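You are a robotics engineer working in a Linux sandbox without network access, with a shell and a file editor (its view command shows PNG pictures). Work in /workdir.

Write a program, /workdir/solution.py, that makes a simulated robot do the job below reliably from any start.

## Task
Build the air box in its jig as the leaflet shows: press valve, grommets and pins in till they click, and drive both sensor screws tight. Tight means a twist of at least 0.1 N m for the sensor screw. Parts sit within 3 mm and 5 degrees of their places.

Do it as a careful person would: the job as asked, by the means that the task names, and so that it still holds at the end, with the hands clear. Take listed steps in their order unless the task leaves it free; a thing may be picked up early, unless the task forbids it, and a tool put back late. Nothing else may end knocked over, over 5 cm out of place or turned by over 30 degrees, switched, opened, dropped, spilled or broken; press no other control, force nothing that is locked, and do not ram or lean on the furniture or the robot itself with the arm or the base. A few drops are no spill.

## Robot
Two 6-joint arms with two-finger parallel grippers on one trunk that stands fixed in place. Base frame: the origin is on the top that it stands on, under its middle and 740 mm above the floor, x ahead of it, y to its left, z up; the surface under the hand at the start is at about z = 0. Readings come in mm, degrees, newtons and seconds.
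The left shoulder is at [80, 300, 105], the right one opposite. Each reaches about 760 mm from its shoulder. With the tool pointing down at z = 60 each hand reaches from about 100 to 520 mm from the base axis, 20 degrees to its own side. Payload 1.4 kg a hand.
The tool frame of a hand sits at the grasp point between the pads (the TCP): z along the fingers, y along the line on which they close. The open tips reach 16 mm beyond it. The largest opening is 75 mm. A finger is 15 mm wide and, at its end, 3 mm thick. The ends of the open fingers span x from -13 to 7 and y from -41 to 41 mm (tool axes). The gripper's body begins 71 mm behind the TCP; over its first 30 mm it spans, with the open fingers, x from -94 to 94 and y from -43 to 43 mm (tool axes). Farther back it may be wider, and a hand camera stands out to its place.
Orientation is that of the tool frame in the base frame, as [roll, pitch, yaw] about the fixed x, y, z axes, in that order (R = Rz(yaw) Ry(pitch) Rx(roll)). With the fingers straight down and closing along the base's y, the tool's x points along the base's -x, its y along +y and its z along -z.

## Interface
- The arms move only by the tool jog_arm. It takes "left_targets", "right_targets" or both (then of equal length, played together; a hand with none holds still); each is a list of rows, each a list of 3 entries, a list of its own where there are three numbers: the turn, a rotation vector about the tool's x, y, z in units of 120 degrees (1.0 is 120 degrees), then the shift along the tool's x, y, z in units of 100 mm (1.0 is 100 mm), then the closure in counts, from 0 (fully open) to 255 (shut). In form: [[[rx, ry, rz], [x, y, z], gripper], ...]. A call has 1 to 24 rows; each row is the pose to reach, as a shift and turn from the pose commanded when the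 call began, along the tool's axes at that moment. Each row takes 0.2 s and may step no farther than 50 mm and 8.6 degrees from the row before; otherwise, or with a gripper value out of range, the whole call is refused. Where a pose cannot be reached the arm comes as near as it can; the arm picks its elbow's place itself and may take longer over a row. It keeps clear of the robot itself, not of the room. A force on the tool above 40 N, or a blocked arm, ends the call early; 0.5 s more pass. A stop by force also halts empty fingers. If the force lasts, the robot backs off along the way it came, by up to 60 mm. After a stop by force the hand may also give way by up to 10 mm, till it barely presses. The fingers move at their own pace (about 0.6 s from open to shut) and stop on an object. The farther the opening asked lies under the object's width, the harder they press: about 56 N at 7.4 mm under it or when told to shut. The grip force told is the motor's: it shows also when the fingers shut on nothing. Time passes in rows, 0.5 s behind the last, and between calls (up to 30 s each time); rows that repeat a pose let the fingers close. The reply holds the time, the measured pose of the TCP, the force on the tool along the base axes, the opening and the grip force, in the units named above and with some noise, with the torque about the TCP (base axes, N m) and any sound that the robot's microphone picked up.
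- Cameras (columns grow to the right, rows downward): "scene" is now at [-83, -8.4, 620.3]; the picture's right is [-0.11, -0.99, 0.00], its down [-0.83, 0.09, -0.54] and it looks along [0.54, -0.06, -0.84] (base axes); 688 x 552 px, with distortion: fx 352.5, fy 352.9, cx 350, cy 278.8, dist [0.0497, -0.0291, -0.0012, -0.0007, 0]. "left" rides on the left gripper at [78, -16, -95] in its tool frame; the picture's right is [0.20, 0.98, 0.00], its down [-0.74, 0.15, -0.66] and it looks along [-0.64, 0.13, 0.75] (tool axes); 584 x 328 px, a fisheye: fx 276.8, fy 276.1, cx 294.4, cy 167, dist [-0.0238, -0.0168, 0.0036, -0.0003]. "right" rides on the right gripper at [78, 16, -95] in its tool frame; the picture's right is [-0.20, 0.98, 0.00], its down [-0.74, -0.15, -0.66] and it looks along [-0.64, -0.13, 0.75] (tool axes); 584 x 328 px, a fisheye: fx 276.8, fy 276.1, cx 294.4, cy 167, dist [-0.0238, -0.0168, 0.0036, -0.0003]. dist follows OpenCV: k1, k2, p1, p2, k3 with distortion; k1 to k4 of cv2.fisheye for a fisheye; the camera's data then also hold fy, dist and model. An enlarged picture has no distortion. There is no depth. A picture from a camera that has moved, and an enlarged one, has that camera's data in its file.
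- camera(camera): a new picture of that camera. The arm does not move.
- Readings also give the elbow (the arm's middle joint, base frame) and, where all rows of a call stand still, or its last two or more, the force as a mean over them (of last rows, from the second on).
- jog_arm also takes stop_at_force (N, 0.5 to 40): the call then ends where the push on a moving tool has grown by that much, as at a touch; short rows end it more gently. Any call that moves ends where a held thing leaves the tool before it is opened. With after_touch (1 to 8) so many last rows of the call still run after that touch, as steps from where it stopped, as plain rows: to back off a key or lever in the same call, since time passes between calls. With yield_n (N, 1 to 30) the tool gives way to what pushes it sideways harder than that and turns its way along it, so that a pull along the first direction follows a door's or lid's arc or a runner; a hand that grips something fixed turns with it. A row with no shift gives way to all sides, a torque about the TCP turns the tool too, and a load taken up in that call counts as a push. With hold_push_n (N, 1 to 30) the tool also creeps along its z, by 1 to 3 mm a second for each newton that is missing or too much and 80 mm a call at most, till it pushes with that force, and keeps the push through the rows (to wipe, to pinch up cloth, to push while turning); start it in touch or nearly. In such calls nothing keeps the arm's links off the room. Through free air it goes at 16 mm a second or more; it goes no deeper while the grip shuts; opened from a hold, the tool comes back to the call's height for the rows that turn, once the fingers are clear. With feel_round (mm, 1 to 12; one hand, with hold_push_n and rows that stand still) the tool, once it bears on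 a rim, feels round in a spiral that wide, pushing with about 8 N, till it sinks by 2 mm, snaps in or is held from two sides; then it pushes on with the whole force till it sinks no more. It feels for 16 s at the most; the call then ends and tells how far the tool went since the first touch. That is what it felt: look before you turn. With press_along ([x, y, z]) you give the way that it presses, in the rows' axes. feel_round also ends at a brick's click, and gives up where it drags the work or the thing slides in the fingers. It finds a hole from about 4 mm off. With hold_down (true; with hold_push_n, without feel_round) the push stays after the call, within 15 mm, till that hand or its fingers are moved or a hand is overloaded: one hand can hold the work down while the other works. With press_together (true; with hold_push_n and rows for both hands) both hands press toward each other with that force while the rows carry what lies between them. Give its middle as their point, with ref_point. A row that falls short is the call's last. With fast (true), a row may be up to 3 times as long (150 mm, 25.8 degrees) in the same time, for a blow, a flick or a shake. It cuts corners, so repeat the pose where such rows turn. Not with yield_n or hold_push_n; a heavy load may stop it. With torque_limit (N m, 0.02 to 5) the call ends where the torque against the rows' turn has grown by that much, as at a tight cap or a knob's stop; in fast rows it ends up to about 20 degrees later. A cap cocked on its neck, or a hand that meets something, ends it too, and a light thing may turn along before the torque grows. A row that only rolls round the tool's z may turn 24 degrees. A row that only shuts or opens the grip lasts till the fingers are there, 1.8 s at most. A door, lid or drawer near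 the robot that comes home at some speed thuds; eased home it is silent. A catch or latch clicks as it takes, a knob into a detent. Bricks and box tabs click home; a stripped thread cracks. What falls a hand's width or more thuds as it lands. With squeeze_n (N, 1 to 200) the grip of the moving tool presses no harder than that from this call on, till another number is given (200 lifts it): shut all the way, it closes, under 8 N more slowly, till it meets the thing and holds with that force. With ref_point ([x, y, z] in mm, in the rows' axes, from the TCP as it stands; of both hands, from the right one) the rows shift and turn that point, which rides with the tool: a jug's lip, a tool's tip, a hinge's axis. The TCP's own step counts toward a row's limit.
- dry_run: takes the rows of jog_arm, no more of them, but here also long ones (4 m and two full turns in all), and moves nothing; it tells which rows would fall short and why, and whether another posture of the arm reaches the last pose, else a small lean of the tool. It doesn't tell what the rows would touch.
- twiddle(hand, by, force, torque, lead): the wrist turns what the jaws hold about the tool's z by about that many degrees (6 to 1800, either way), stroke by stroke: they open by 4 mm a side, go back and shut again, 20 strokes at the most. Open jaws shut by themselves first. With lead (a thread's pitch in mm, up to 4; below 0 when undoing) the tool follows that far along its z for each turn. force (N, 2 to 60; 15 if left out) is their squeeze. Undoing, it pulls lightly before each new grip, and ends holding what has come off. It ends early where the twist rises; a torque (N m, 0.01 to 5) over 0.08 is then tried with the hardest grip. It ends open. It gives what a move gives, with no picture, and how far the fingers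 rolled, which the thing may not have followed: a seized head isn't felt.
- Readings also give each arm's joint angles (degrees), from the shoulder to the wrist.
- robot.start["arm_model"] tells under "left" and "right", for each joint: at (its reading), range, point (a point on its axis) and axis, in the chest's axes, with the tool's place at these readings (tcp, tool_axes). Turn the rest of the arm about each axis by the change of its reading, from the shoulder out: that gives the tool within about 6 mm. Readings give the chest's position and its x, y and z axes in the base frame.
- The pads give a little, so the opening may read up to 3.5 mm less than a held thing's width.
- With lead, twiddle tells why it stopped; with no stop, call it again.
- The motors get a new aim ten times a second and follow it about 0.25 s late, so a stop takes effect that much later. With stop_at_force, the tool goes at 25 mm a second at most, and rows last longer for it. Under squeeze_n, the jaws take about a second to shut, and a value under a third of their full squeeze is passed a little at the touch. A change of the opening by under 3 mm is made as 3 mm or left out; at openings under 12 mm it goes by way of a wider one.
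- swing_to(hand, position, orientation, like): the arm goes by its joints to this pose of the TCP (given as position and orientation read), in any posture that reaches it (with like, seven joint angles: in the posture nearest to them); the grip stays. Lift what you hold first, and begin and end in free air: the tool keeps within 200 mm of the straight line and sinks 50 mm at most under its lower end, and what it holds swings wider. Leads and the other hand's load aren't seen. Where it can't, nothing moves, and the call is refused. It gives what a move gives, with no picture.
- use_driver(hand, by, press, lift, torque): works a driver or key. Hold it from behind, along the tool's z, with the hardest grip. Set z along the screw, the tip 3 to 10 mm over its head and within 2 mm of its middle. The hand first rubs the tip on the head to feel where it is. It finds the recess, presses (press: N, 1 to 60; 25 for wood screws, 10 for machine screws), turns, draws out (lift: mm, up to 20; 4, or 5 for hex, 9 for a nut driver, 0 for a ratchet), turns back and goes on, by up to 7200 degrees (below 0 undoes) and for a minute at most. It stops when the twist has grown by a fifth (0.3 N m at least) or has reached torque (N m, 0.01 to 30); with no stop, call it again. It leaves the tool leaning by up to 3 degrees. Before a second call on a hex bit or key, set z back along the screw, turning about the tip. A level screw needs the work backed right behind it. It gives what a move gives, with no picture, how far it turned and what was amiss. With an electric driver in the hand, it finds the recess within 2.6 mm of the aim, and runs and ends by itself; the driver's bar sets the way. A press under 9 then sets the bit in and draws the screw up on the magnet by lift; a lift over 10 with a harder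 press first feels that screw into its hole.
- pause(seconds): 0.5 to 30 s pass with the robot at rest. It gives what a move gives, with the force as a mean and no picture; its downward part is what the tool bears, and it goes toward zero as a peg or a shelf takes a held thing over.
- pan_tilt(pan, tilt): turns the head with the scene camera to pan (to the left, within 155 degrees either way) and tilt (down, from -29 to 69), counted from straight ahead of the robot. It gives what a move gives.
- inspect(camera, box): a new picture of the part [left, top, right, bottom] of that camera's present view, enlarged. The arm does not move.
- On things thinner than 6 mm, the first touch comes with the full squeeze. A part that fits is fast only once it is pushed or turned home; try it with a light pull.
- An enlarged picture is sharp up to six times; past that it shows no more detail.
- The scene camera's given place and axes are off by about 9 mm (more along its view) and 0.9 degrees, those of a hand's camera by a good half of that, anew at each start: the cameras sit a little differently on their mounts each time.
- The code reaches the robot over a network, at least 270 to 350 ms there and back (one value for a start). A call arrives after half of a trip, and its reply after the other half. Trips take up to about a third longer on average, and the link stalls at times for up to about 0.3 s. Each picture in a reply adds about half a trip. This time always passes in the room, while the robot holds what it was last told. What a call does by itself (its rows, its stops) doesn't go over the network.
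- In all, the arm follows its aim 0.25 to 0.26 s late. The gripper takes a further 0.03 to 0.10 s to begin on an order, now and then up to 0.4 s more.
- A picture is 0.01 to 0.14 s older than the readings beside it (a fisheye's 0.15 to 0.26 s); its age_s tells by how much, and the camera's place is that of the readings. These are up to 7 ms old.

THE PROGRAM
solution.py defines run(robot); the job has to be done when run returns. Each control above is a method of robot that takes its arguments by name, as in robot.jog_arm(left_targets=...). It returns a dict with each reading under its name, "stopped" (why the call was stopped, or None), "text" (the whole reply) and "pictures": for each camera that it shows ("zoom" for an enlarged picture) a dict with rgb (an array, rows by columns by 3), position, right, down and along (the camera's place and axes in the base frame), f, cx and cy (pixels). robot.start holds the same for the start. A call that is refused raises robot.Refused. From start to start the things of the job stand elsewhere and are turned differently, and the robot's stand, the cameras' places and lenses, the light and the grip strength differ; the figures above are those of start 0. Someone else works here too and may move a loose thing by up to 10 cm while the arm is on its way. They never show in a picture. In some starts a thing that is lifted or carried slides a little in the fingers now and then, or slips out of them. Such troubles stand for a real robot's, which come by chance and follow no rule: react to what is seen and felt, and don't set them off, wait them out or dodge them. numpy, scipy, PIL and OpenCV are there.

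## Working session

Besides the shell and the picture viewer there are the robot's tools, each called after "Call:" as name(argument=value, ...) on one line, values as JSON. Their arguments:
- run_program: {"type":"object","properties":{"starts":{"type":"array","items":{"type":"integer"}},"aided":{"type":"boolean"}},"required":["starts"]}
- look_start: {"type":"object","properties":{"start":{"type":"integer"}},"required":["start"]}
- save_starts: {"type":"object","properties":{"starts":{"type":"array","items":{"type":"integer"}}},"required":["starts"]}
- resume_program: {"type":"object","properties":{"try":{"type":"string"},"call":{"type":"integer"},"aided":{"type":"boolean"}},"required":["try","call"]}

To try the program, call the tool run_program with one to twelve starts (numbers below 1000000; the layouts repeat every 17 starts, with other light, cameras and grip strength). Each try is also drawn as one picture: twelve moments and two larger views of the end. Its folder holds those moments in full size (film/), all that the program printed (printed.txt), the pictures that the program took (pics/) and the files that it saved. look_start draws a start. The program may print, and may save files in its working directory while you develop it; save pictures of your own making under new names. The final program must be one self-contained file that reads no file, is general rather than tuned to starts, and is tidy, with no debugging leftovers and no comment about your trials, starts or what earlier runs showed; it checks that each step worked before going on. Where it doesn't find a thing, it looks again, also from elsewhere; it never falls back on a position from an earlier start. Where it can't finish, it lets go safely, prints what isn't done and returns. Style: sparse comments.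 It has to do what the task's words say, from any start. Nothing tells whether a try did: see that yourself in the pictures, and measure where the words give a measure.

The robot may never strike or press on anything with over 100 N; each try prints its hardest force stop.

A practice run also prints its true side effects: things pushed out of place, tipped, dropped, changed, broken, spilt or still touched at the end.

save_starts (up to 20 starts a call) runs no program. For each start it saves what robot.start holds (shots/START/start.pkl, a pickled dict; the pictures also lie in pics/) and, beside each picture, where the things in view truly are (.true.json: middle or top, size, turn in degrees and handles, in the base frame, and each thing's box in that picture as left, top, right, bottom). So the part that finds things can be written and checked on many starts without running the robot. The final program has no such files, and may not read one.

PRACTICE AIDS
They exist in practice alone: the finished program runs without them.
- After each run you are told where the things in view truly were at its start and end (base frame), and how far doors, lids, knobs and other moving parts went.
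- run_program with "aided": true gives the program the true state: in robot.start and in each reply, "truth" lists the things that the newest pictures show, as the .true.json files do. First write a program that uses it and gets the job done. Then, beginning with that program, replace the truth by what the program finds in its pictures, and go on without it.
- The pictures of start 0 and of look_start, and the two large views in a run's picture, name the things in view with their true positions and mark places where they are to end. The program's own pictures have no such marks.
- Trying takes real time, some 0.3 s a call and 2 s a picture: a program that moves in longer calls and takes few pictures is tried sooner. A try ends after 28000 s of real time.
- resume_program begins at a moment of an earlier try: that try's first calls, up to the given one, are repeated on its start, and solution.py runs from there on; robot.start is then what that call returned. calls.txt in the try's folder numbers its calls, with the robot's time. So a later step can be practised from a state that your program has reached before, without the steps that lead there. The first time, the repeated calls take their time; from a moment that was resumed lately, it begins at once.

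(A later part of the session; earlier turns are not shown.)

```bash
cd /workdir; cat src/d_vision.py src/e_arm.py
```

```text
# ---------------------------------------------------------------- matching shapes in pictures

BINS = 8


class View:
    """An undistorted picture and the pose T of its camera."""

    def __init__(self, picture, T):
        self.rgb, self.T, self.cov = picture['rgb'], T, None
        self.f, self.c = picture['f'], np.array([picture['cx'], picture['cy']]) - .5
        self.size = np.array(self.rgb.shape[1::-1])
        self.tones = cv2.GaussianBlur(255 * (self.rgb.astype(np.float32) / 255) ** .7, (0, 0), .8)
        grain = np.abs(self.tones[:, 2:] - self.tones[:, :-2])[::4, ::4]
        self.noise = max(1., 1.5 * float(np.median(norm(grain, axis=2))))
        self.maps = {}

    def project(self, points):
        p = apply(inv(self.T), points)
        return self.f * p[..., :2] / np.maximum(p[..., 2:], 1e-3) + self.c

    def inside(self, pixels, border=3):
        return np.all((pixels > border) & (pixels < self.size - 1 - border), -1)

    def ground(self, pixels, height=0.):
        """Where the rays through these pixels meet a level plane."""
        p = (np.asarray(pixels, float) - self.c) / self.f
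        rays = np.concatenate([p, np.ones_like(p[..., :1])], -1) @ self.T[:3, :3].T
        return self.T[:3, 3] + rays * (height - self.T[2, 3]) / np.minimum(rays[..., 2:], -1e-3)

    def scale(self, point):
        """Pixels per mm at a point."""
        return self.f / max(apply(inv(self.T), point)[2], 1.)

    def hidden(self, points, things):
        out = np.zeros(len(points), bool)
        for thing in things:
            back = inv(thing.T)
            out |= thing.shape.hides(apply(back, self.T[:3, 3]), apply(back, points))
        return out

    def covered(self, things):
        """The pixels that these things take up."""
        mask = np.zeros(self.rgb.shape[:2], np.uint8)
        for thing in things:
            for corners in thing.shape.solids:
                pixels = self.project(apply(thing.T, corners))
                if np.abs(pixels).max() < 2e4:
                    cv2.fillConvexPoly(mask, cv2.convexHull(pixels.round().astype(np.int32)), 1)
        return mask > 0

    def visible(self, thing, others=(), most=500, border=3):
        """The edge points of a thing that should show, and their tangents, in its own frame."""
        points, tangents = thing.shape.edges(apply(inv(thing.T), self.T[:3, 3]))
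        world = apply(thing.T, points)
        keep = np.nonzero(self.inside(self.project(world), border))[0]
        if len(keep) > 2 * most:
            keep = keep[np.linspace(0, len(keep) - 1, 2 * most).astype(int)]
        keep = keep[~self.hidden(world[keep], [thing] + [o for o in others if o is not thing])]
        return points[keep], tangents[keep]

    def normals(self, points, tangents):
        pixels = self.project(points)
        along = unit(self.project(points + .1 * tangents) - pixels)
        return pixels, along[..., ::-1] * [-1, 1]

    def nearest_edges(self, pixels, normals, sigma):
        """The offset along each normal to the likeliest edge of the picture, and its strength."""
        reach = int(2.5 * sigma + 3)
        steps = np.arange(-reach, reach + 1.)
        line = pixels[:, None] + normals[:, None] * steps[:, None]
        strips = [cv2.remap(self.tones, (line + k * normals[:, None, ::-1] * [1, -1]).astype(np.float32), None,
                            cv2.INTER_LINEAR, borderMode=cv2.BORDER_REPLICATE) for k in (-1.5, 0, 1.5)]
        mean = sum(strips) / 3
        slope = norm(mean[:, 2:] - mean[:, :-2], axis=2)
        skew = norm(strips[2] - strips[0], axis=2)[:, 2:-2]
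        a, b, c = slope[:, :-2], slope[:, 1:-1], slope[:, 2:]
        offsets = steps[2:-2] + np.clip(.5 * (a - c) / np.minimum(a - 2 * b + c, -1e-6), -.5, .5)
        strength = np.clip(b - self.noise - .6 * skew, 0, None) * ((b >= a) & (b > c))
        strength /= strength + 3 * self.noise + 4
        best = np.argmax(strength * np.exp(-.5 * (offsets / sigma) ** 2), 1)
        rows = np.arange(len(pixels))
        return offsets[rows, best], strength[rows, best]

    def edge_maps(self, blur):
        """For each edge direction, how near each pixel is to such an edge."""
        if 0 not in self.maps:
            gx, gy = (cv2.Sobel(self.tones, cv2.CV_32F, *d, scale=.25) for d in ((1, 0), (0, 1)))
            xx, yy, xy = (np.sum(a * b, 2) for a, b in ((gx, gx), (gy, gy), (gx, gy)))
            size, turn = np.sqrt(xx + yy), .5 * np.arctan2(2 * xy, xx - yy)
            thin = cv2.Canny((8 * size * np.cos(turn)).astype(np.int16), (8 * size * np.sin(turn)).astype(np.int16),
                             8 * (2 * self.noise + 1), 8 * (3.5 * self.noise + 3), L2gradient=True) > 0
            close = [np.abs((turn / math.pi * BINS - k + BINS / 2) % BINS - BINS / 2) < .9 for k in range(BINS)]
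            self.maps[0] = np.array([cv2.distanceTransform((~(thin & c)).astype(np.uint8), cv2.DIST_L2, 3)
                                     for c in close])
        if blur not in self.maps:
            near = np.exp(-.5 * np.minimum(self.maps[0] / blur, 9) ** 2)
            clutter = np.array([cv2.blur(m, (int(8 * blur) + 9,) * 2) for m in near])
            self.maps[blur] = near - .7 * clutter
        return self.maps[blur]

    def scores(self, points, tangents, shifts, blur, in_pixels=False):
        """How well these edges match after each of the shifts."""
        if len(points) < 8:
            return np.zeros(len(shifts))
        pixels, normals = self.normals(points, tangents)
        bins = np.round(np.arctan2(normals[:, 1], normals[:, 0]) / math.pi * BINS).astype(int) % BINS
        moved = pixels + shifts[:, None] if in_pixels else self.project(points + shifts[:, None])
        u, v = np.moveaxis(np.clip(np.round(moved), 0, self.size - 1).astype(int), -1, 0)
        seen = self.inside(moved, 1)
        return (self.edge_maps(blur)[bins, v, u] * seen).sum(1) / np.maximum(seen.sum(1), .6 * len(points))

    def support(self, thing, others=(), within=1.5):
        """The share of a thing's visible edges that the picture bears out, and how many points that is of."""
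        points, tangents = self.visible(thing, others)
        if len(points) < 8:
            return 0., len(points)
        within = max(within, .45 * self.scale(thing.middle))
        offsets, strength = self.nearest_edges(
            *self.normals(apply(thing.T, points), tangents @ thing.T[:3, :3].T), within)
        return float(np.mean(np.minimum(1, 2.5 * strength) * (np.abs(offsets) < within))), len(points)


def grid(reach, step):
    n = max(1, math.ceil(reach / step))
    g = np.array(list(itertools.product(np.arange(-n, n + 1) * step, repeat=2)), float)
    return g[norm(g, axis=1) <= reach + step / 2]


def edge_rows(view, thing, points, tangents, sigma):
    """Weighted residuals of a thing's edges, and how they change with a shift of each point."""
    world = apply(thing.T, points)
    pixels, normals = view.normals(world, tangents @ thing.T[:3, :3].T)
    offsets, strength = view.nearest_edges(pixels, normals, sigma)
    p = apply(inv(view.T), world)
    rate = np.c_[normals, -np.sum(normals * p[:, :2], 1) / p[:, 2]] * view.f / p[:, 2:] @ view.T[:3, :3].T
    gap = max(thing.shape.step * view.scale(world.mean(0)), 1.)
    weight = strength / (1 + (offsets / (.6 * sigma)) ** 2) ** 2 * min(1., gap / 12) / (.5 + .1 * sigma ** 2)
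    return world, rate, offsets, weight


def refine(pairs, free, others=(), sigmas=(5, 3, 3, 1.5, 1.5, 1), means=None):
    """Moves the free views and things so that each (view, thing) pair agrees; gives the joint covariance.

    A list among the free ones holds views from the same camera pose.
    """
    groups = [x if isinstance(x, list) else [x] for x in free]
    free = [group[0] for group in groups]
    start = means or [x.T for x in free]
    prior = np.zeros((6 * len(free),) * 2)
    for k, x in enumerate(free):
        prior[6 * k:6 * k + 6, 6 * k:6 * k + 6] = np.linalg.inv(x.cov + 1e-8 * np.eye(6))
    H = prior
    for n, sigma in enumerate(sigmas):
        if n in (0, len(sigmas) // 2):
            edges = [view.visible(thing, others) for view, thing in pairs]
        H, g = prior.copy(), prior @ np.concatenate([between(x.T, T) for x, T in zip(free, start)])
        for (view, thing), (points, tangents) in zip(pairs, edges):
            if len(points) < 5:
                continue
            world, rate, offsets, weight = edge_rows(view, thing, points, tangents, sigma)
            J = np.zeros((len(points), len(H)))
            for k, x in enumerate(free):
                sign = (thing in groups[k]) - (view in groups[k])
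                if sign:
                    J[:, 6 * k:6 * k + 6] = sign * np.c_[rate, np.cross(world - x.T[:3, 3], rate) * DEG]
            H += J.T @ (J * weight[:, None])
            g += J.T @ (weight * offsets)
        for group, d in zip(groups, np.linalg.solve(H, g).reshape(-1, 6)):
            for x in group:
                x.T = nudged(x.T, d)
    return np.linalg.inv(H)


def search(view, thing, others, reach, turns=(0,), keep=1, frame=None):
    """The best matching poses of a thing, as (score, pose), among shifts in a frame's plane and turns about its z.

    Without a frame, the shifts are level and the turns are about the thing's middle.
    """
    start, found = thing.T, []
    frame = pose(thing.middle) if frame is None else frame
    scale = view.scale(thing.middle)
    step = max(2.5 / scale, reach / 10)
    shifts = grid(reach, step) @ frame[:3, :2].T
    for turn in turns:
        thing.T = frame @ pose(R=rz(turn)) @ inv(frame) @ start
        points, tangents = view.visible(thing, others, 150, -int(reach * scale))
        scores = view.scores(apply(thing.T, points), tangents @ thing.T[:3, :3].T, shifts, max(2, round(.7 * step * scale)))
        scores -= .02 * norm(shifts, axis=1) / reach
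        found.append((scores.max(), shifted(thing.T, shifts[scores.argmax()])))
    thing.T = start
    return sorted(found, key=lambda c: -c[0])[:keep]


def best_of(found, count):
    return [x for _, x in sorted(found, key=lambda c: -c[0])[:count]]


def aim_view(view, things, others, reach, rolls=(0,)):
    """Turns a view's camera so that known things fall on their edges; reach is in degrees."""
    pixels = reach * DEG * view.f
    step = max(3., pixels / 14)
    shifts, start, found = grid(pixels, step), view.T, []
    parts = [(t, *view.visible(t, others, 250, -int(pixels))) for t in things]
    points = np.vstack([apply(t.T, p) for t, p, _ in parts])
    tangents = np.vstack([u @ t.T[:3, :3].T for t, _, u in parts])
    if len(points) < 20:
        return 0.
    stride = 1 + len(points) // 400
    centre = np.r_[(view.size / 2 - view.c) / view.f, 1]
    for roll in rolls:
        view.T = start @ pose(R=rot(unit(centre) * roll))
        scores = view.scores(points[::stride], tangents[::stride], shifts, max(2, round(.7 * step)), True)
        moved = centre + np.r_[shifts[scores.argmax()] / view.f, 0]
        found.append((scores.max(), view.T @ pose(R=turn_onto(moved, centre))))
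    score, view.T = max(found, key=lambda c: c[0])
    return score




def fit_best(view, thing, others, starts, bias=0.):
    """Refines a thing from each of these poses and keeps the one that the picture bears out best.

    With a bias, a pose that lies far from the first one has to be that much better for each mm or degree.
    """
    results = []
    for thing.T in starts:
        refine([(view, thing)], [thing], others, (3, 3, 2, 1.5, 1.5, 1))
        support = view.support(thing, others)[0]
        results.append((support - bias * min(10, norm(between(starts[0], thing.T))), support, thing.T))
    _, support, thing.T = max(results, key=lambda r: r[0])
    return support


def scattered(T, cov, count):
    rng = np.random.default_rng(0)
    return [T] + [nudged(T, d) for d in rng.multivariate_normal(np.zeros(6), cov, count)]
# ---------------------------------------------------------------- the arms

LOW, HIGH = np.array([-148, -88, 2, -88, -88, -118.]), np.array([148, 118, 175, 88, 88, 118.])
FOREARM, TOOL = np.array([-60, 0, 245.]), np.array([44, 0, 166.3])
STIFFNESS = np.array([80, 80, 80, 10, 10, 10.])
FRICTION = np.array([.4, 1, .8, .7, .55, .5])
PLAY = np.array([.14, .05, .02, .05, .05, .05])
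OPEN = 75.
SUBSETS = [used for n in range(1, 7) for used in itertools.combinations(range(6), n)]


def hinge(axis, angles, offset):
    """Poses that are shifted by offset and then turned about one of their axes."""
    T = np.zeros(np.shape(angles) + (4, 4))
    i, j = (axis + 1) % 3, (axis + 2) % 3
    T[..., axis, axis] = T[..., 3, 3] = 1
    T[..., i, i] = T[..., j, j] = np.cos(angles * DEG)
    T[..., j, i] = np.sin(angles * DEG)
    T[..., i, j] = -T[..., j, i]
    T[..., :3, 3] = offset
    return T


def links(side, q):
    """The frames at the six joints and at the tool, for any number of joint vectors."""
    a, b, c, d, e, f = np.moveaxis(np.asarray(q, float), -1, 0)
    steps = [hinge(2, a, (60, 300 * side, 105.1)), hinge(1, b, (20, 0, 0)), hinge(1, c, (0, 0, 264)),
             hinge(1, d, FOREARM), hinge(0, -e, (0, 0, 74)), hinge(2, f, (0, 0, 0)), pose(TOOL)]
    return list(itertools.accumulate(steps, np.matmul))


def solve(side, T):
    """Joint angles for any number of tool poses; nan where out of reach."""
    R = T[..., :3, :3]
    wrist = T[..., :3, 3] - R @ TOOL - (60, 300 * side, 105.1)
    a = np.arctan2(wrist[..., 1], wrist[..., 0])
    cos, sin = np.cos(a)[..., None], np.sin(a)[..., None]
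    ahead, across = cos * R[..., 0, :] + sin * R[..., 1, :], cos * R[..., 1, :] - sin * R[..., 0, :]
    e = np.arcsin(np.clip(across[..., 2], -1, 1))
    f = np.arctan2(across[..., 0], across[..., 1])
    pitch = np.arctan2(ahead[..., 2], R[..., 2, 2])
    r = np.hypot(wrist[..., 0], wrist[..., 1]) - 20 - 74 * np.sin(pitch)
    z = wrist[..., 2] - 74 * np.cos(pitch)
    length = norm(FOREARM)
    k = (r * r + z * z - 264 ** 2 - length ** 2) / (2 * 264 * length)
    bend = np.arccos(np.where(np.abs(k) < 1, k, np.nan))
    b = np.arctan2(r, z) - np.arctan2(length * np.sin(bend), 264 + length * k)
    c = bend - math.atan2(FOREARM[0], FOREARM[2])
    return wrap(np.stack([a, b, c, pitch - b - c, e, f], -1) / DEG)


def leeway(q):
    """How far the joints are from their stops and the elbow from being straight."""
    room = np.minimum(np.minimum(q - LOW, HIGH - q).min(-1), np.minimum(q[..., 2] - 26, 82 - np.abs(q[..., 4])))
    return np.nan_to_num(room, nan=-99.)


def jacobian(frames, point):
    """The nudge of a point on the tool for a degree at each joint."""
    axes = np.stack([sign * F[..., :3, k] for F, k, sign in zip(frames, (2, 1, 1, 1, 0, 2), (1, 1, 1, 1, -1, 1))], -2)
    arms = np.stack([point - F[..., :3, 3] for F in frames[:6]], -2)
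    return np.swapaxes(np.concatenate([np.cross(axes, arms) * DEG, axes], -1), -1, -2)


def wind_up(frames, force, point):
    """How much farther the joints must be sent for a point of the tool to push with this force."""
    return force @ jacobian(frames, point)[..., :3, :] / (1000 * DEG * DEG * STIFFNESS)


def carried(lever):
    """Turns a nudge about one point into the same nudge about a point this far off."""
    M = np.eye(6)
    M[:3, 3:] = np.cross(np.eye(3), lever).T * DEG
    return M


def holding_torques(frames):
    masses = [(1.5, 2, (0, 0, 0)), (1., 2, FOREARM / 2), (.45, 3, (0, 0, 10)), (.4, 5, (0, 0, 35)), (.9, 6, (-25, 0, -95))]
    torques = np.zeros(6)
    for k, (mass, link, point) in enumerate(masses):
        point = (frames[1][:3, 3] + frames[2][:3, 3]) / 2 if k == 0 else apply(frames[link], point)
        torques[:k + 2] -= (9.81e-3 * mass / DEG * jacobian(frames, point)[2])[:k + 2]
    return torques


def tool_pose(reply, name):
    return pose(reply[name + '_position'], Rotation.from_euler('xyz', reply[name + '_orientation'], degrees=True).as_matrix())


def rows_for(moves, openings):
    """Rows for the robot, with turns that go on past half a turn without a jump."""
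    rows, turn = [], np.zeros(3)
    for move, opening in zip(moves, openings):
        v = rotvec(move)
        turn = min(v, v - 360 * unit(v), key=lambda x: norm(x - turn))
        rows.append([(turn / 120).tolist(), (move[:3, 3] / 100).tolist(), round(255 * (1 - np.clip(opening / OPEN, 0, 1)))])
    return rows


def camera_pose(picture):
    axes = np.column_stack([picture['right'], picture['down'], picture['along']])
    return pose(picture['position'], Rotation.from_matrix(axes).as_matrix())


class Setback(Exception):
    """A step failed in a way that a new look may mend."""


class Stopped(Setback):
    """A move ended early."""


class Arm:
    """One arm: its readings, a filter for where it truly is, and moves that allow for its soft joints.

    The filter holds joint offsets, give under the arm's weight, a nudge of the base, a nudge of the tool
    in its own axes, and what is left over near the present posture.
    """
    OFFSETS, GIVE, BASE, MOUNT, LOCAL = slice(0, 6), slice(6, 10), slice(10, 16), slice(16, 22), slice(22, 28)
    LEFT_OVER = np.array([.7, .7, .7, .15, .15, .15])

    def __init__(self, robot, name):
        self.robot, self.name, self.side = robot, name, 1 if name == 'left' else -1
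        self.x = np.zeros(28)
        self.x[self.GIVE] = .06, .03, .22, .3
        self.P = np.diag(np.square(np.r_[.7, .5, .5, 2, 2.5, 2.5, .06, .06, .15, .2, 7, 7, 2, .4, .6, .7,
                                         1.2, .6, 1.2, .5, .5, .5, self.LEFT_OVER]))
        self.lens = robot.start['pictures'][name]
        self.eye = self.given_eye = inv(tool_pose(robot.start, name)) @ camera_pose(self.lens)
        self.q, self.way = None, np.zeros(6)
        self.drag, self.drag_cov = np.c_[np.zeros(6), FRICTION], np.array([np.diag([.25, .2]) ** 2] * 6)
        self.held, self.calibrated, self.in_step = None, False, False
        self.opening, self.sounds, self.refused = OPEN, '', []
        self.read(robot.start)
        self.aim = self.q.copy()

    def read(self, reply):
        j = reply[self.name + '_joint angles']
        self.track(np.array([-self.side * j[0], j[1], j[3], j[4], self.side * (j[5] - 90), -self.side * j[6]]),
                   tool_pose(reply, self.name))
        self.width, self.force = reply[self.name + '_width'], np.array(reply[self.name + '_contact_force'])

    def track(self, q, T):
        """Takes the joint readings q, made finer by the tool's pose as read."""
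        frames = links(self.side, q)
        J = jacobian(frames, T[:3, 3]) / np.array([[.1]] * 3 + [[.05]] * 3)
        q = q + np.linalg.solve(J.T @ J + 400 * np.eye(6), J.T @ (between(frames[-1], T) / ([.1] * 3 + [.05] * 3)))
        if self.q is not None:
            self.way = np.clip(self.way + (q - self.q) / .15, -1, 1)
            keep = np.ones(28)
            keep[self.LOCAL] = math.exp(-norm((q - self.q) * [2, 2, 2, 1, 1, .5]) / 120)
            self.x *= keep
            self.P *= np.outer(keep, keep)
            self.P[self.LOCAL, self.LOCAL] += np.diag(self.LEFT_OVER ** 2 * (1 - keep[-1] ** 2))
        self.q = q

    def model(self, q, way=0.):
        """The true tool pose at these readings, and how it changes with the filter's state."""
        torques = holding_torques(links(self.side, q))[1:5]
        frames = links(self.side, q + self.x[self.OFFSETS] + np.r_[0, self.x[self.GIVE] * torques, 0] - PLAY * way)
        foot = pose(frames[0][:3, 3])
        T = nudged(foot, self.x[self.BASE]) @ inv(foot) @ frames[-1] @ nudged(np.eye(4), self.x[self.MOUNT])
        J = jacobian(frames, frames[-1][:3, 3])
        return nudged(T, self.x[self.LOCAL]), np.hstack(
            [J, J[:, 1:5] * torques, carried(T[:3, 3] - foot[:3, 3]), np.kron(np.eye(2), T[:3, :3]), np.eye(6)])

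    @property
    def T(self):
        return self.model(self.q, self.way)[0]

    @property
    def offsets(self):
        """About what must be added to the readings to give the joints' true angles."""
        return self.x[self.OFFSETS] + np.r_[0, self.x[self.GIVE] * (5, 4, .3, 0), 0]

    @property
    def ends(self):
        """What must go before and after a pose of the nominal arm to give the true one."""
        foot = pose((60, 300 * self.side, 105))
        return nudged(foot, self.x[self.BASE]) @ inv(foot), nudged(np.eye(4), self.x[self.MOUNT])

    def frames(self, q):
        """Nearly the true frames of the joints and the tool, for any number of readings."""
        base, mount = self.ends
        *frames, tool = links(self.side, q + self.offsets)
        return [base @ frame for frame in frames] + [base @ tool @ mount]

    def reach(self, T):
        """Nearly the readings for any number of true tool poses."""
        base, mount = self.ends
        return solve(self.side, inv(base) @ T @ inv(mount)) - self.offsets

    def joints(self, T, way=0.):
        """The readings at which the tool is truly at T."""
        q = rough = self.reach(T)
        for _ in range(3):
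            if not np.isnan(q).any():
                q = q + rough - self.reach(self.model(q, way)[0])
        return q

    def camera(self):
        """The camera's pose, its covariance, and how it changes with the filter's state."""
        T, J = self.model(self.q, self.way)
        J = carried(T[:3, :3] @ self.eye[:3, 3]) @ J
        return T @ self.eye, J @ self.P @ J.T, J

    def picture(self, centre, radius=math.inf):
        """A view from the hand's camera that takes in a ball, or as much round its middle as there is."""
        p, size = apply(inv(self.camera()[0]), centre), np.array(self.lens['rgb'].shape[1::-1])
        half = np.clip(self.lens['f'] * radius / norm(p), size[0] / 12, size[1] / 2)
        middle = (self.lens['cx'], self.lens['cy']) + self.lens['f'] * angle(p, UP) * DEG * unit(p[:2])
        middle = np.clip(middle, half + (50, 0), size - half - (50, 0))
        zoom = self.robot.inspect(camera=self.name, box=np.r_[middle - half, middle + half].tolist())['pictures']['zoom']
        T = camera_pose(zoom) @ inv(self.given_eye)
        if norm(between(links(self.side, self.q)[-1], T)) > .4:
            self.track(solve(self.side, T), T)
        T, cov, _ = self.camera()
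        view = View(zoom, T)
        view.cov = cov
        return view

    def learn(self, seen, cov):
        """Takes in a camera pose that was fitted with camera() as its prior."""
        T, prior, J = self.camera()
        gain = self.P @ J.T @ np.linalg.inv(prior)
        self.x += gain @ between(T, seen)
        self.P += gain @ (cov - prior) @ gain.T

    def call(self, control, **arguments):
        reply = getattr(self.robot, control)(**arguments)
        self.read(reply)
        self.sounds += ''.join(line for line in reply['text'].splitlines() if line.startswith('heard'))
        if reply['stopped'] or 'out of reach' in reply['text']:
            self.aim, self.in_step = self.q.copy(), False
            self.drag_cov[:, 0, 0] += 1
            raise Stopped(reply['stopped'] or 'out of reach')

    def play(self, aims, openings=None, **options):
        """Sends the joints through these aims, one for each row, with more rows where a step is too long."""
        rows, last = [], self.aim
        for aim, opening in zip(aims, openings or [self.opening] * len(aims)):
            aim = np.clip(aim, LOW + .3, HIGH - .3)
            for n in itertools.count(1):
                path = np.linspace(last, aim, n + 1)
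                poses = links(self.side, path)[-1]
                if all(norm(d[:3]) < 46 and norm(d[3:]) < 8.3 for d in map(between, poses, poses[1:])):
                    break
            rows += [(q, T, opening) for q, T in zip(path[1:], poses[1:])]
            last = aim
        for first in range(0, len(rows), 24):
            path, poses, widths = zip(*rows[first:first + 24])
            targets = rows_for(inv(links(self.side, self.aim)[-1]) @ np.array(poses), widths)
            self.aim, self.opening = path[-1], widths[-1]
            self.call('jog_arm', **{self.name + '_targets': targets}, **options)

    def check(self, path, opening):
        """Asks whether the robot's own guard lets these postures pass, and remembers the first that it doesn't."""
        rows = rows_for(inv(links(self.side, self.aim)[-1]) @ links(self.side, path)[-1], [opening] * len(path))
        short = re.search(r'row (\d+): the arm would meet', self.robot.dry_run(**{self.name + '_targets': rows})['text'])
        if short:
            self.refused.append(path[int(short[1]) - 1])
            raise Setback('the arm would meet the robot')

    def swing(self, q):
        """A move to a pose given outright, which also tells again what the motors' aim is."""
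        T = links(self.side, q)[-1]
        self.aim, self.in_step, self.drag[:, 0] = q.copy(), True, 0
        self.call('swing_to', hand=self.name, position=T[:3, 3].tolist(),
                  orientation=Rotation.from_matrix(T[:3, :3]).as_euler('xyz', degrees=True).tolist())

    def fingers(self, opening, **options):
        self.play([self.aim], [opening], **options)

    def lag(self, way):
        """How far the aim must lead each joint for it to move this way."""
        return self.drag[:, 0] + way * self.drag[:, 1]

    def steer(self, path, rest=2, free=True, push=0., opening=None):
        """Follows joint readings, a row for each, then rests. Without a push, it ends with the joints at ease."""
        before, path = self.q, np.array(path)
        steps = np.diff(np.vstack([before, path]), axis=0)
        ways, way = [], np.zeros(6)
        for step in steps[::-1]:
            way = np.where(np.abs(step) > .03, np.sign(step), way)
            ways.insert(0, way)
        for k in range(1, len(ways)):
            ways[k] = np.where(ways[k] == 0, ways[k - 1], ways[k])
        aims = [q + self.lag(way) + push for q, way in zip(path, ways)]
        last = aims[-1]
        aims += [last] * rest + ([] if np.any(push) else [path[-1] + self.lag(0)])
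        self.play(aims, None if opening is None else [opening] * len(aims))
        travel = np.abs(steps).sum(0)
        self.drag_cov += np.minimum(travel.max() / 25, 1) * np.diag([.2, .06]) ** 2 + np.diag([.04, .02]) ** 2
        for j in np.nonzero(ways[-1] * free)[0]:
            h = np.array([1, ways[-1][j]])
            gain = self.drag_cov[j] @ h / (h @ self.drag_cov[j] @ h + (.08 + .01 * min(travel.max(), 15)) ** 2)
            self.drag[j] += gain * np.clip(last[j] - self.q[j] - h @ self.drag[j], -1, 1)
            self.drag_cov[j] -= np.outer(gain, h @ self.drag_cov[j])
            self.way[j] = ways[-1][j]

    def line(self, T, step=12., **options):
        """A straight move of the tool, from where it is."""
        start, d = self.T, between(self.T, T)
        n = math.ceil(max(norm(d[:3]) / step, norm(d[3:]) / 6, 1))
        way = np.clip((self.joints(T) - self.q) / .15 + self.way, -1, 1)
        path = np.array([self.joints(nudged(start, d * k / n), way) for k in range(1, n + 1)])
        if np.isnan(path).any():
            raise Stopped('out of reach')
        self.steer(np.where(np.abs(path - self.q).max(0) < .12, self.q, path), **options)

    def settle(self, T, point=(1, 0, 12), weights=None, within=.5, tries=5):
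        """Brings a point of the tool to its place at T with as few joints as will do; gives what it is still off by.

        A joint cannot slide by less than a few tenths of a degree, so it backs off and comes again.
        """
        weights = np.diag([1, 1, 1, .25, .25, .25]) if weights is None else weights
        for attempt in range(tries + 1):
            here = self.T @ pose(point)
            d = weights @ between(here, T @ pose(point))
            if attempt == tries or norm(d) < within:
                return norm(d)
            J = weights @ jacobian(self.frames(self.q), here[:3, 3])
            options = []
            for used in map(list, SUBSETS):
                step = np.zeros(6)
                step[used] = np.linalg.solve(J[:, used].T @ J[:, used] + .01 * np.eye(len(used)), J[:, used].T @ d)
                options.append((norm(np.r_[J @ step - d, .13 * J[:, used].ravel()]) + .02 * len(used), step, used))
            _, step, used = min(options, key=lambda o: o[0])
            way = np.zeros(6)
            way[used] = np.where(np.abs(step) > .45, np.sign(step), np.where(self.way < 0, -1, 1))[used]
            goal = self.q + step + PLAY * (way - self.way) * np.abs(way)
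            back = np.where((goal - self.q) * way > .45, self.q, goal - .55 * way)
            self.steer([back] * 2 * bool(np.any(back != self.q)) + [goal])
```

```bash
cd /workdir; cat src/f_plan.py
```

```text
# ---------------------------------------------------------------- grips

TIP = np.array([[6.5, 0, 15.5], [-4, 0, 15.5], [-7.5, 0, 12]])
PAD = np.array([1., 0, 8])
HEADS = {'valve': (11, 11, 2), 'grommet': (14.5, 10, 2), 'pin': (8, 13, 2.5), 'screw': (5.4, 4.1, -4)}
SLACK = {'screw': 9, 'housing': 16, 'filter': 16, 'cover': 16}


class Grips:
    """Tool poses in a part's frame with their widths and costs, and the turns that leave the part the same."""

    def __init__(self, grips, turns=(0,)):
        self.poses, self.widths, self.costs = map(np.array, zip(*grips))
        self.angles, self.turns = turns, np.array([pose(R=rz(a)) for a in turns])


def head_grips(radius, height, floor):
    """Grips across a round head from all angles, with the tips clear of the table and of the seat."""
    grips = []
    for lean in np.arange(-175, 181, 5):
        R = ry(180 + lean)
        tool = np.array([0, 0, height / 2]) - R @ PAD
        tips = tool + TIP @ R.T
        side = np.sign(R[0, 2])
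        tool[0] -= side * max(0, (side * tips[:, 0]).max() - radius + min(2, .15 * radius))
        tool[2] += max(0, floor - tips[:, 2].min()) * (abs(lean) < 70)
        tool[2] -= max(0, tips[:, 2].max() - height + 2) * (abs(lean) > 110)
        grips.append((pose(tool, R), 2 * radius, 0.))
    return Grips(grips, np.arange(0, 360, 15))


def side_grips(centre, width, turn, floor, most, cost=0., depths=(0,)):
    """Grips that close level across a place, leaning by up to most either way, with the tips above floor."""
    grips = []
    for flip, lean, depth in itertools.product((0, 180), np.arange(-most, most + 1, 7.5), depths):
        R = rz(turn + flip) @ ry(180 + lean)
        tool = centre - R @ (PAD - depth * UP)
        tool[2] += max(0, floor - (tool + TIP @ R.T)[:, 2].min())
        grips.append((pose(tool, R), width, cost - .1 * depth))
    return grips


GRIPS = {kind: head_grips(*head) for kind, head in HEADS.items()}
GRIPS['housing'] = Grips(
    [g for a in (-1, 1) for g in side_grips(np.array([0, 65.8 * a, 60]), 3.6, 0, 57, 30)
     + side_grips(np.array([96.5 * a, 0, 60]), 3.2, 90, 57, 30, 3)] + side_grips(np.array([0, 83, 26]), 38, 90, 10, 7.5, 4))
GRIPS['filter'] = Grips(side_grips(np.array([0, 0, 46]), 12, 0, 41, 30)
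                        + side_grips(np.array([0, 0, 46]), 50, 90, 41, 37.5, 1), (0, 180))
GRIPS['cover'] = Grips(side_grips(np.array([-6, 0, 50]), 36, 0, 42, 37.5) + side_grips(np.array([54, 0, 65]), 44, 90, 59, 37.5, 1.5))
GRIPS['sensor'] = Grips(side_grips(np.array([0, 0, 14]), 23.2, 90, 7, 90, 0, (0, -5))
                        + side_grips(np.array([0, -6.2, 14]), 34.5, 0, 7, 90, 1, (0, -5)))


def opening_for(kind, width):
    return np.minimum(width + SLACK.get(kind, 12), OPEN)


def resting(kind, R):
    """A part turned by R, standing on a level plane with its middle over the origin."""
    shape = SHAPES[kind]
    return pose(np.r_[-(R @ shape.middle)[:2], -(shape.corners @ R[2]).min()], R)


def stable_turns(shape, centre):
    faces = np.unique(ConvexHull(shape.corners).equations.round(3), axis=0)
    feet = centre - faces[:, :3] * (faces @ np.r_[centre, 1])[:, None]
    downs = faces[(feet @ faces[:, :3].T + faces[:, 3]).max(1) < .2, :3]
    return [turn_onto(down + [1e-6, 0, 0], -UP) for down in downs]


RESTS = {kind: [resting(kind, R) for R in turns] for kind, turns in dict(
    **dict.fromkeys(PLATES + LARGE, [rz(0)]), sensor=stable_turns(SHAPES['sensor'], np.array([0, -1, 7.])),
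    valve=map(ry, (0, 180, 90, 77, 64)), grommet=map(ry, (0, 180, 90, 78, 66)), pin=map(ry, (90, 180)),
    screw=map(ry, (78, 180))).items()}

# ---------------------------------------------------------------- room to move

MARGINS, GAPS = (1, 4, 10, 25), np.array([0, 2, 5, 40])
RISE = pose(UP) - pose()
CORNER, CELLS = np.array([-400, -1100]), np.array([1400, 2200])


def hand_outline():
    """Points on the shut hand and wrist as x, y, z, the finger that carries them and their class of margin."""
    points = []
    for z in np.r_[15.5, 12:-13:-4, -20:-61:-8]:
        back, front, thick = (np.interp(-z, -FINGER[:, 0], FINGER[:, k]) for k in (1, 2, 3))
        points += [(x, side * y, z, side, int(z < -15)) for x in np.linspace(back, front, 2 + (z > 15) + 2 * (z < -15))
                   for y in (0, thick) for side in (-1, 1)]
    points += [(x, y, z, 0, 2) for x in np.linspace(-94, 12, 6) for y in np.linspace(-43, 43, 5) for z in (-66, -95)]
    points += [(x, y, z, 0, 2) for x, z in ((35, -85), (55, -85), (78, -90), (95, -88), (106, -108), (95, -128))
               for y in (-34, -11, 11, 34)]
    points += [(30 * math.cos(t) - 44, 30 * math.sin(t), z, 0, 2) for t in np.arange(8) * math.pi / 4
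               for z in (-115, -140, -165)]
    return np.array(points)


HAND = hand_outline()


def relief(thing):
    """The heights of a thing on the grid of cells, as its first cell and a patch."""
    corners = apply(thing.T, thing.shape.corners)
    first = np.floor(corners[:, :2].min(0)).astype(int) - 1
    patch = np.zeros(np.ceil(corners[:, :2].max(0)).astype(int) + 2 - first, np.float32)
    for planes, ball in zip(thing.shape.planes, thing.shape.balls):
        normals = planes[:, :3] @ thing.T[:3, :3].T
        ends, rise = planes[:, 3] + normals @ thing.T[:3, 3] + .3, np.where(np.abs(normals[:, 2]) < 1e-5, 1e-5, normals[:, 2])
        centre = apply(thing.T, ball[:3])[:2] - first
        (x0, y0), (x1, y1) = np.maximum(centre - ball[3] - 1, 0).astype(int), np.minimum(centre + ball[3] + 2, patch.shape).astype(int)
        x, y = np.ogrid[x0 + first[0]:x1 + first[0], y0 + first[1]:y1 + first[1]]
        z = ((ends - normals[:, 0] * x[..., None]) - normals[:, 1] * y[..., None]) / rise
        top, bottom = z[..., rise > 0].min(-1), z[..., rise < 0].max(-1)
        patch[x0:x1, y0:y1] = np.maximum(patch[x0:x1, y0:y1], np.where(top >= bottom, top - .3, 0))
    return first - CORNER, patch


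class Ground:
    """How high things stand on the bench, widened by each of the margins."""

    def __init__(self, things, unknown):
        self.heights = unknown.copy()
        for thing in things:
            if thing.relief is None or norm(between(thing.relief[0], thing.T)) > .3:
                thing.relief = thing.T, *relief(thing)
            _, (x, y), patch = thing.relief
            if min(x, y) >= 0 and np.all(np.add((x, y), patch.shape) <= CELLS):
                area = self.heights[x:x + patch.shape[0], y:y + patch.shape[1]]
                np.maximum(area, patch, out=area)
        self.maps = np.array([cv2.dilate(self.heights, np.ones((2 * m + 1,) * 2)) for m in MARGINS])

    def height(self, points, margin=0):
        x, y = np.moveaxis(np.clip(np.round(points[..., :2]).astype(int) - CORNER, 0, CELLS - 1), -1, 0)
        return self.maps[margin, x, y]

    def clearance(self, arm, q, opening, load=None, wide=False):
        """How far the arm at each of these readings is from touching the bench or itself."""
        frames = arm.frames(q)
        tool = frames[-1]
        hand = HAND[:, :3] + np.multiply.outer(np.outer(np.broadcast_to(opening, len(q)) / 2, HAND[:, 3]), (0, 1, 0))
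        classes = HAND[:, 4].astype(int)
        if load is not None:
            hand = np.concatenate([hand, np.broadcast_to(load, (len(q), *load.shape))], 1)
            classes = np.r_[classes, np.zeros(len(load), int)]
        points = hand @ tool[:, :3, :3].transpose(0, 2, 1) + tool[:, None, :3, 3]
        gaps = points[..., 2] - self.height(points, 3 if wide else classes) - GAPS[classes]
        elbow, wrist, knuckle = (frame[:, None, :3, 3] for frame in frames[2:5])
        limbs = np.concatenate([elbow, (elbow + wrist) / 2, wrist, knuckle], 1)
        out = np.minimum(gaps.min(1), (limbs[..., 2] - self.height(limbs, 3) - GAPS[3]).min(1))
        return np.minimum(out, crowding(arm, q) - 50)


def crowding(arm, q):
    """How near the hand comes to the middle of the arm's own links, its foot or the pole."""
    frames = arm.frames(q)
    points = HAND[HAND[:, 2] > -130, :3][::3] @ frames[-1][:, :3, :3].transpose(0, 2, 1) + frames[-1][:, None, :3, 3]
    foot, shoulder, elbow, wrist = (frame[:, None, :3, 3] for frame in frames[:4])
    out = norm(points[..., :2], axis=-1).min(1) + 12
    for a, b in ((foot * (1, 1, 0), foot), (shoulder, elbow), (elbow, wrist)):
        t = np.clip(np.sum((points - a) * (b - a), -1) / np.sum((b - a) ** 2, -1), 0, 1)
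        out = np.minimum(out, norm(points - a - t[..., None] * (b - a), axis=-1).min(1))
    for posture in arm.refused:
        out[norm((q - posture) * (1, 1, 1, .7, .7, .4), axis=1) < 7] = 0
    return out


def climb(arm, q, heights):
    """Postures above q, leaning outward and drawn in as far as the wrist needs."""
    T, (out, axis) = arm.frames(q)[-1], rz(q[0]).T[:2]
    changes = sorted(itertools.product(range(0, 70, 2), (0, 15, 30, 60, 90)), key=lambda c: c[0] + c[1])
    poses = np.array([pose(T[:3, 3] - pull * out, rot(-lean * axis) @ T[:3, :3]) for lean, pull in changes])
    postures = [q]
    for height in heights:
        options = arm.reach(poses + height * RISE)
        options = options[leeway(options) > min(5, leeway(q) - .1)]
        postures.append(options[0] if len(options) else postures[-1])
    return postures


def resample(corners, step):
    """Joint angles along a chain of postures, about a step of the hand apart, and the way gone at each."""
    corners = np.array(corners)
    way = np.r_[0, np.cumsum(1e-6 + norm(np.diff(corners, axis=0) * (7, 7, 6, 5, 5, 4.5), axis=1))]
    at = step(way[-1]) if callable(step) else np.linspace(0, way[-1], int(way[-1] / step) + 2)
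    return np.array([np.interp(at, way, c) for c in corners.T]).T, at


def route(arm, start, goal, ground, opening, load):
    """A chain of postures that stays well clear of everything once it has left its ends, or None."""
    heights = (15, 30, 50, 75, 105, 140, 180, 230)
    up, down = climb(arm, start, heights), climb(arm, goal, heights)
    ends = np.minimum(ground.clearance(arm, np.array([start, goal]), opening, load), 0) - .5
    middle = np.array([0, -5, 85, 65, 0, 0.])
    chains = [up[:a + 1] + down[b::-1] for a in range(len(up)) for b in range(len(down))]
    chains += [up[:a + 1] + [np.r_[start[0], middle[1:]], np.r_[goal[0], middle[1:]]] + down[a::-1] for a in (3, 5, 8)]
    for chain in sorted(chains, key=lambda c: resample(c, 1e3)[1][-1]):
        path, _ = resample(chain, 14)
        tips = arm.frames(path)[-1][:, :3, 3]
        aside = np.minimum(*(norm((tips - end) * (1, 1, .05), axis=1) for end in tips[[0, -1]]))
        wide = ground.clearance(arm, path, opening, load, True)
        if np.all((wide > np.minimum(30, .3 * aside)) | (aside < 40)) and np.all(
                ground.clearance(arm, path, opening, load) >= ends.min() + np.minimum(.4 * aside, 15)):
            return chain


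def grip_costs(arm, kind, T, ground, push=0., lift=30., grips=None, slack=0.):
    """What each grip, in each of the part's turns, costs with the part at T; inf where it can't be had."""
    grips = grips or GRIPS[kind]
    tools = T @ grips.turns[None] @ grips.poses[:, None]
    costs = np.full(tools.shape[:2], np.inf)
    k, s = np.nonzero((tools[..., 2, 2] < -.1) & (np.abs(tools[..., 2, 1]) < .45))
    tools = tools[k, s]
    q = arm.reach(tools)
    room = np.minimum(leeway(q), leeway(arm.reach(tools + lift * RISE)) + 2)
    if push:
        room = np.minimum(room, leeway(q + wind_up(arm.frames(q), -push * UP, tools[:, :3, 3])) + 2)
    keep = room > 3
    if keep.any():
        k, s, q, room, tools = (x[keep] for x in (k, s, q, room, tools))
        gap = ground.clearance(arm, q, opening_for(kind, grips.widths[k]))
        lean = np.arccos(np.clip(-tools[:, 2, 2], -1, 1)) / DEG
        costs[k, s] = np.where(gap < -slack, np.inf, grips.costs[k] / 2 + (lean / 35) ** 2 + 40 * tools[:, 2, 1] ** 2
                               + 8 / room + .5 / (.3 + np.maximum(gap, 0)) - np.minimum(gap, 0)
                               + np.maximum(110 - crowding(arm, q), 0) / 8)
    return costs


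def cheapest_way(arms, kind, start, goals, stops, ground):
    """The legs (arm, grip, where to) that bring a part to one of its goals, by way of stops if need be.

    A goal is (pose, push, lift); a stop is (pose at which it is let go, pose in which it comes to rest).
    """
    def costs(T, *how):
        return np.concatenate([grip_costs(arm, kind, T, ground, *how).min(1) + arm.handicap for arm in arms])

    leave, enter = [costs(start)], [np.inf]
    finish = np.array([costs(*goal) for goal in goals])
    best = [(0., [])]
    for extra in ([], stops):
        for release, rest in extra:
            enter.append(costs(release))
            leave.append(costs(rest) if np.isfinite(enter[-1]).any() else enter[-1])
            best.append((np.inf, []))
        for _ in range(3 * bool(extra)):
            reached = np.array([total + c for (total, _), c in zip(best, leave)])
            for n in range(1, len(best)):
                i, k = np.unravel_index(np.argmin(reached + enter[n]), reached.shape)
                if reached[i, k] + enter[n][k] + 6 < best[n][0]:
                    best[n] = reached[i, k] + enter[n][k] + 6, best[i][1] + [(k, extra[n - 1][0])]
        totals = np.array([total + c for (total, _), c in zip(best, leave)])[:, None] + finish
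        i, g, k = np.unravel_index(np.argmin(totals), totals.shape)
        if totals[i, g, k] < 12 or extra is stops:
            break
    if not np.isfinite(totals[i, g, k]):
        return None
    count = len(GRIPS[kind].poses)
    return totals[i, g, k], [(arms[k // count], k % count, T) for k, T in best[i][1] + [(k, goals[g][0])]]


def free_spots(ground, mat, radius, arms, keep_off, most=7):
    """Bare places on the mat where the arms work well, spread out, the roomiest first."""
    step = 4
    free = (mat & (ground.maps[1, ::step, ::step] < 1)).astype(np.uint8)
    room = step * cv2.distanceTransform(free, cv2.DIST_L2, 5)
    tall = step * cv2.distanceTransform((ground.maps[1, ::step, ::step] < 30).astype(np.uint8), cv2.DIST_L2, 5)
    cells = np.argwhere(room > radius + 14)
    spots, room, tall = cells * step + CORNER, room[tuple(cells.T)], tall[tuple(cells.T)]
    reach = np.array([norm(spots - (60, 300 * arm.side), axis=1) for arm in arms])
    merit = np.minimum(room - radius, 50) + .5 * np.minimum(tall, 120) + .6 * np.minimum(norm(spots - keep_off, axis=1), 230)
    chosen = []
    for zone in itertools.islice(itertools.cycle([reach.max(0)] + list(reach)), most):
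        value = merit - np.maximum(np.abs(zone - 290) - 50, 0)
        if len(value) and value.max() > 0:
            chosen.append(spots[value.argmax()])
            merit = merit - 3 * np.maximum(90 - norm(spots - chosen[-1], axis=1), 0)
    return chosen


def stops_for(kind, spots):
    """Where a part may be set down on its way, as (pose when let go, pose at rest)."""
    yaws = range(0, 360, 45)
    if kind in ('valve', 'grommet'):
        poses = [(ry(0), ry(0))] + [(rz(yaw) @ ry(tilt), rz(yaw) @ ry(90)) for yaw in yaws for tilt in (90, 102)]
    elif kind in HEADS:
        poses = [(rz(yaw) @ RESTS[kind][0][:3, :3],) * 2 for yaw in yaws]
    else:
        poses = [(rz(yaw) @ R,) * 2 for yaw in yaws for R in [rx(0), rx(-90)][:1 + (kind == 'sensor')]]
    return [tuple(shifted(resting(kind, R), (*spot, 0)) for R in pair) for spot in spots for pair in poses]
```

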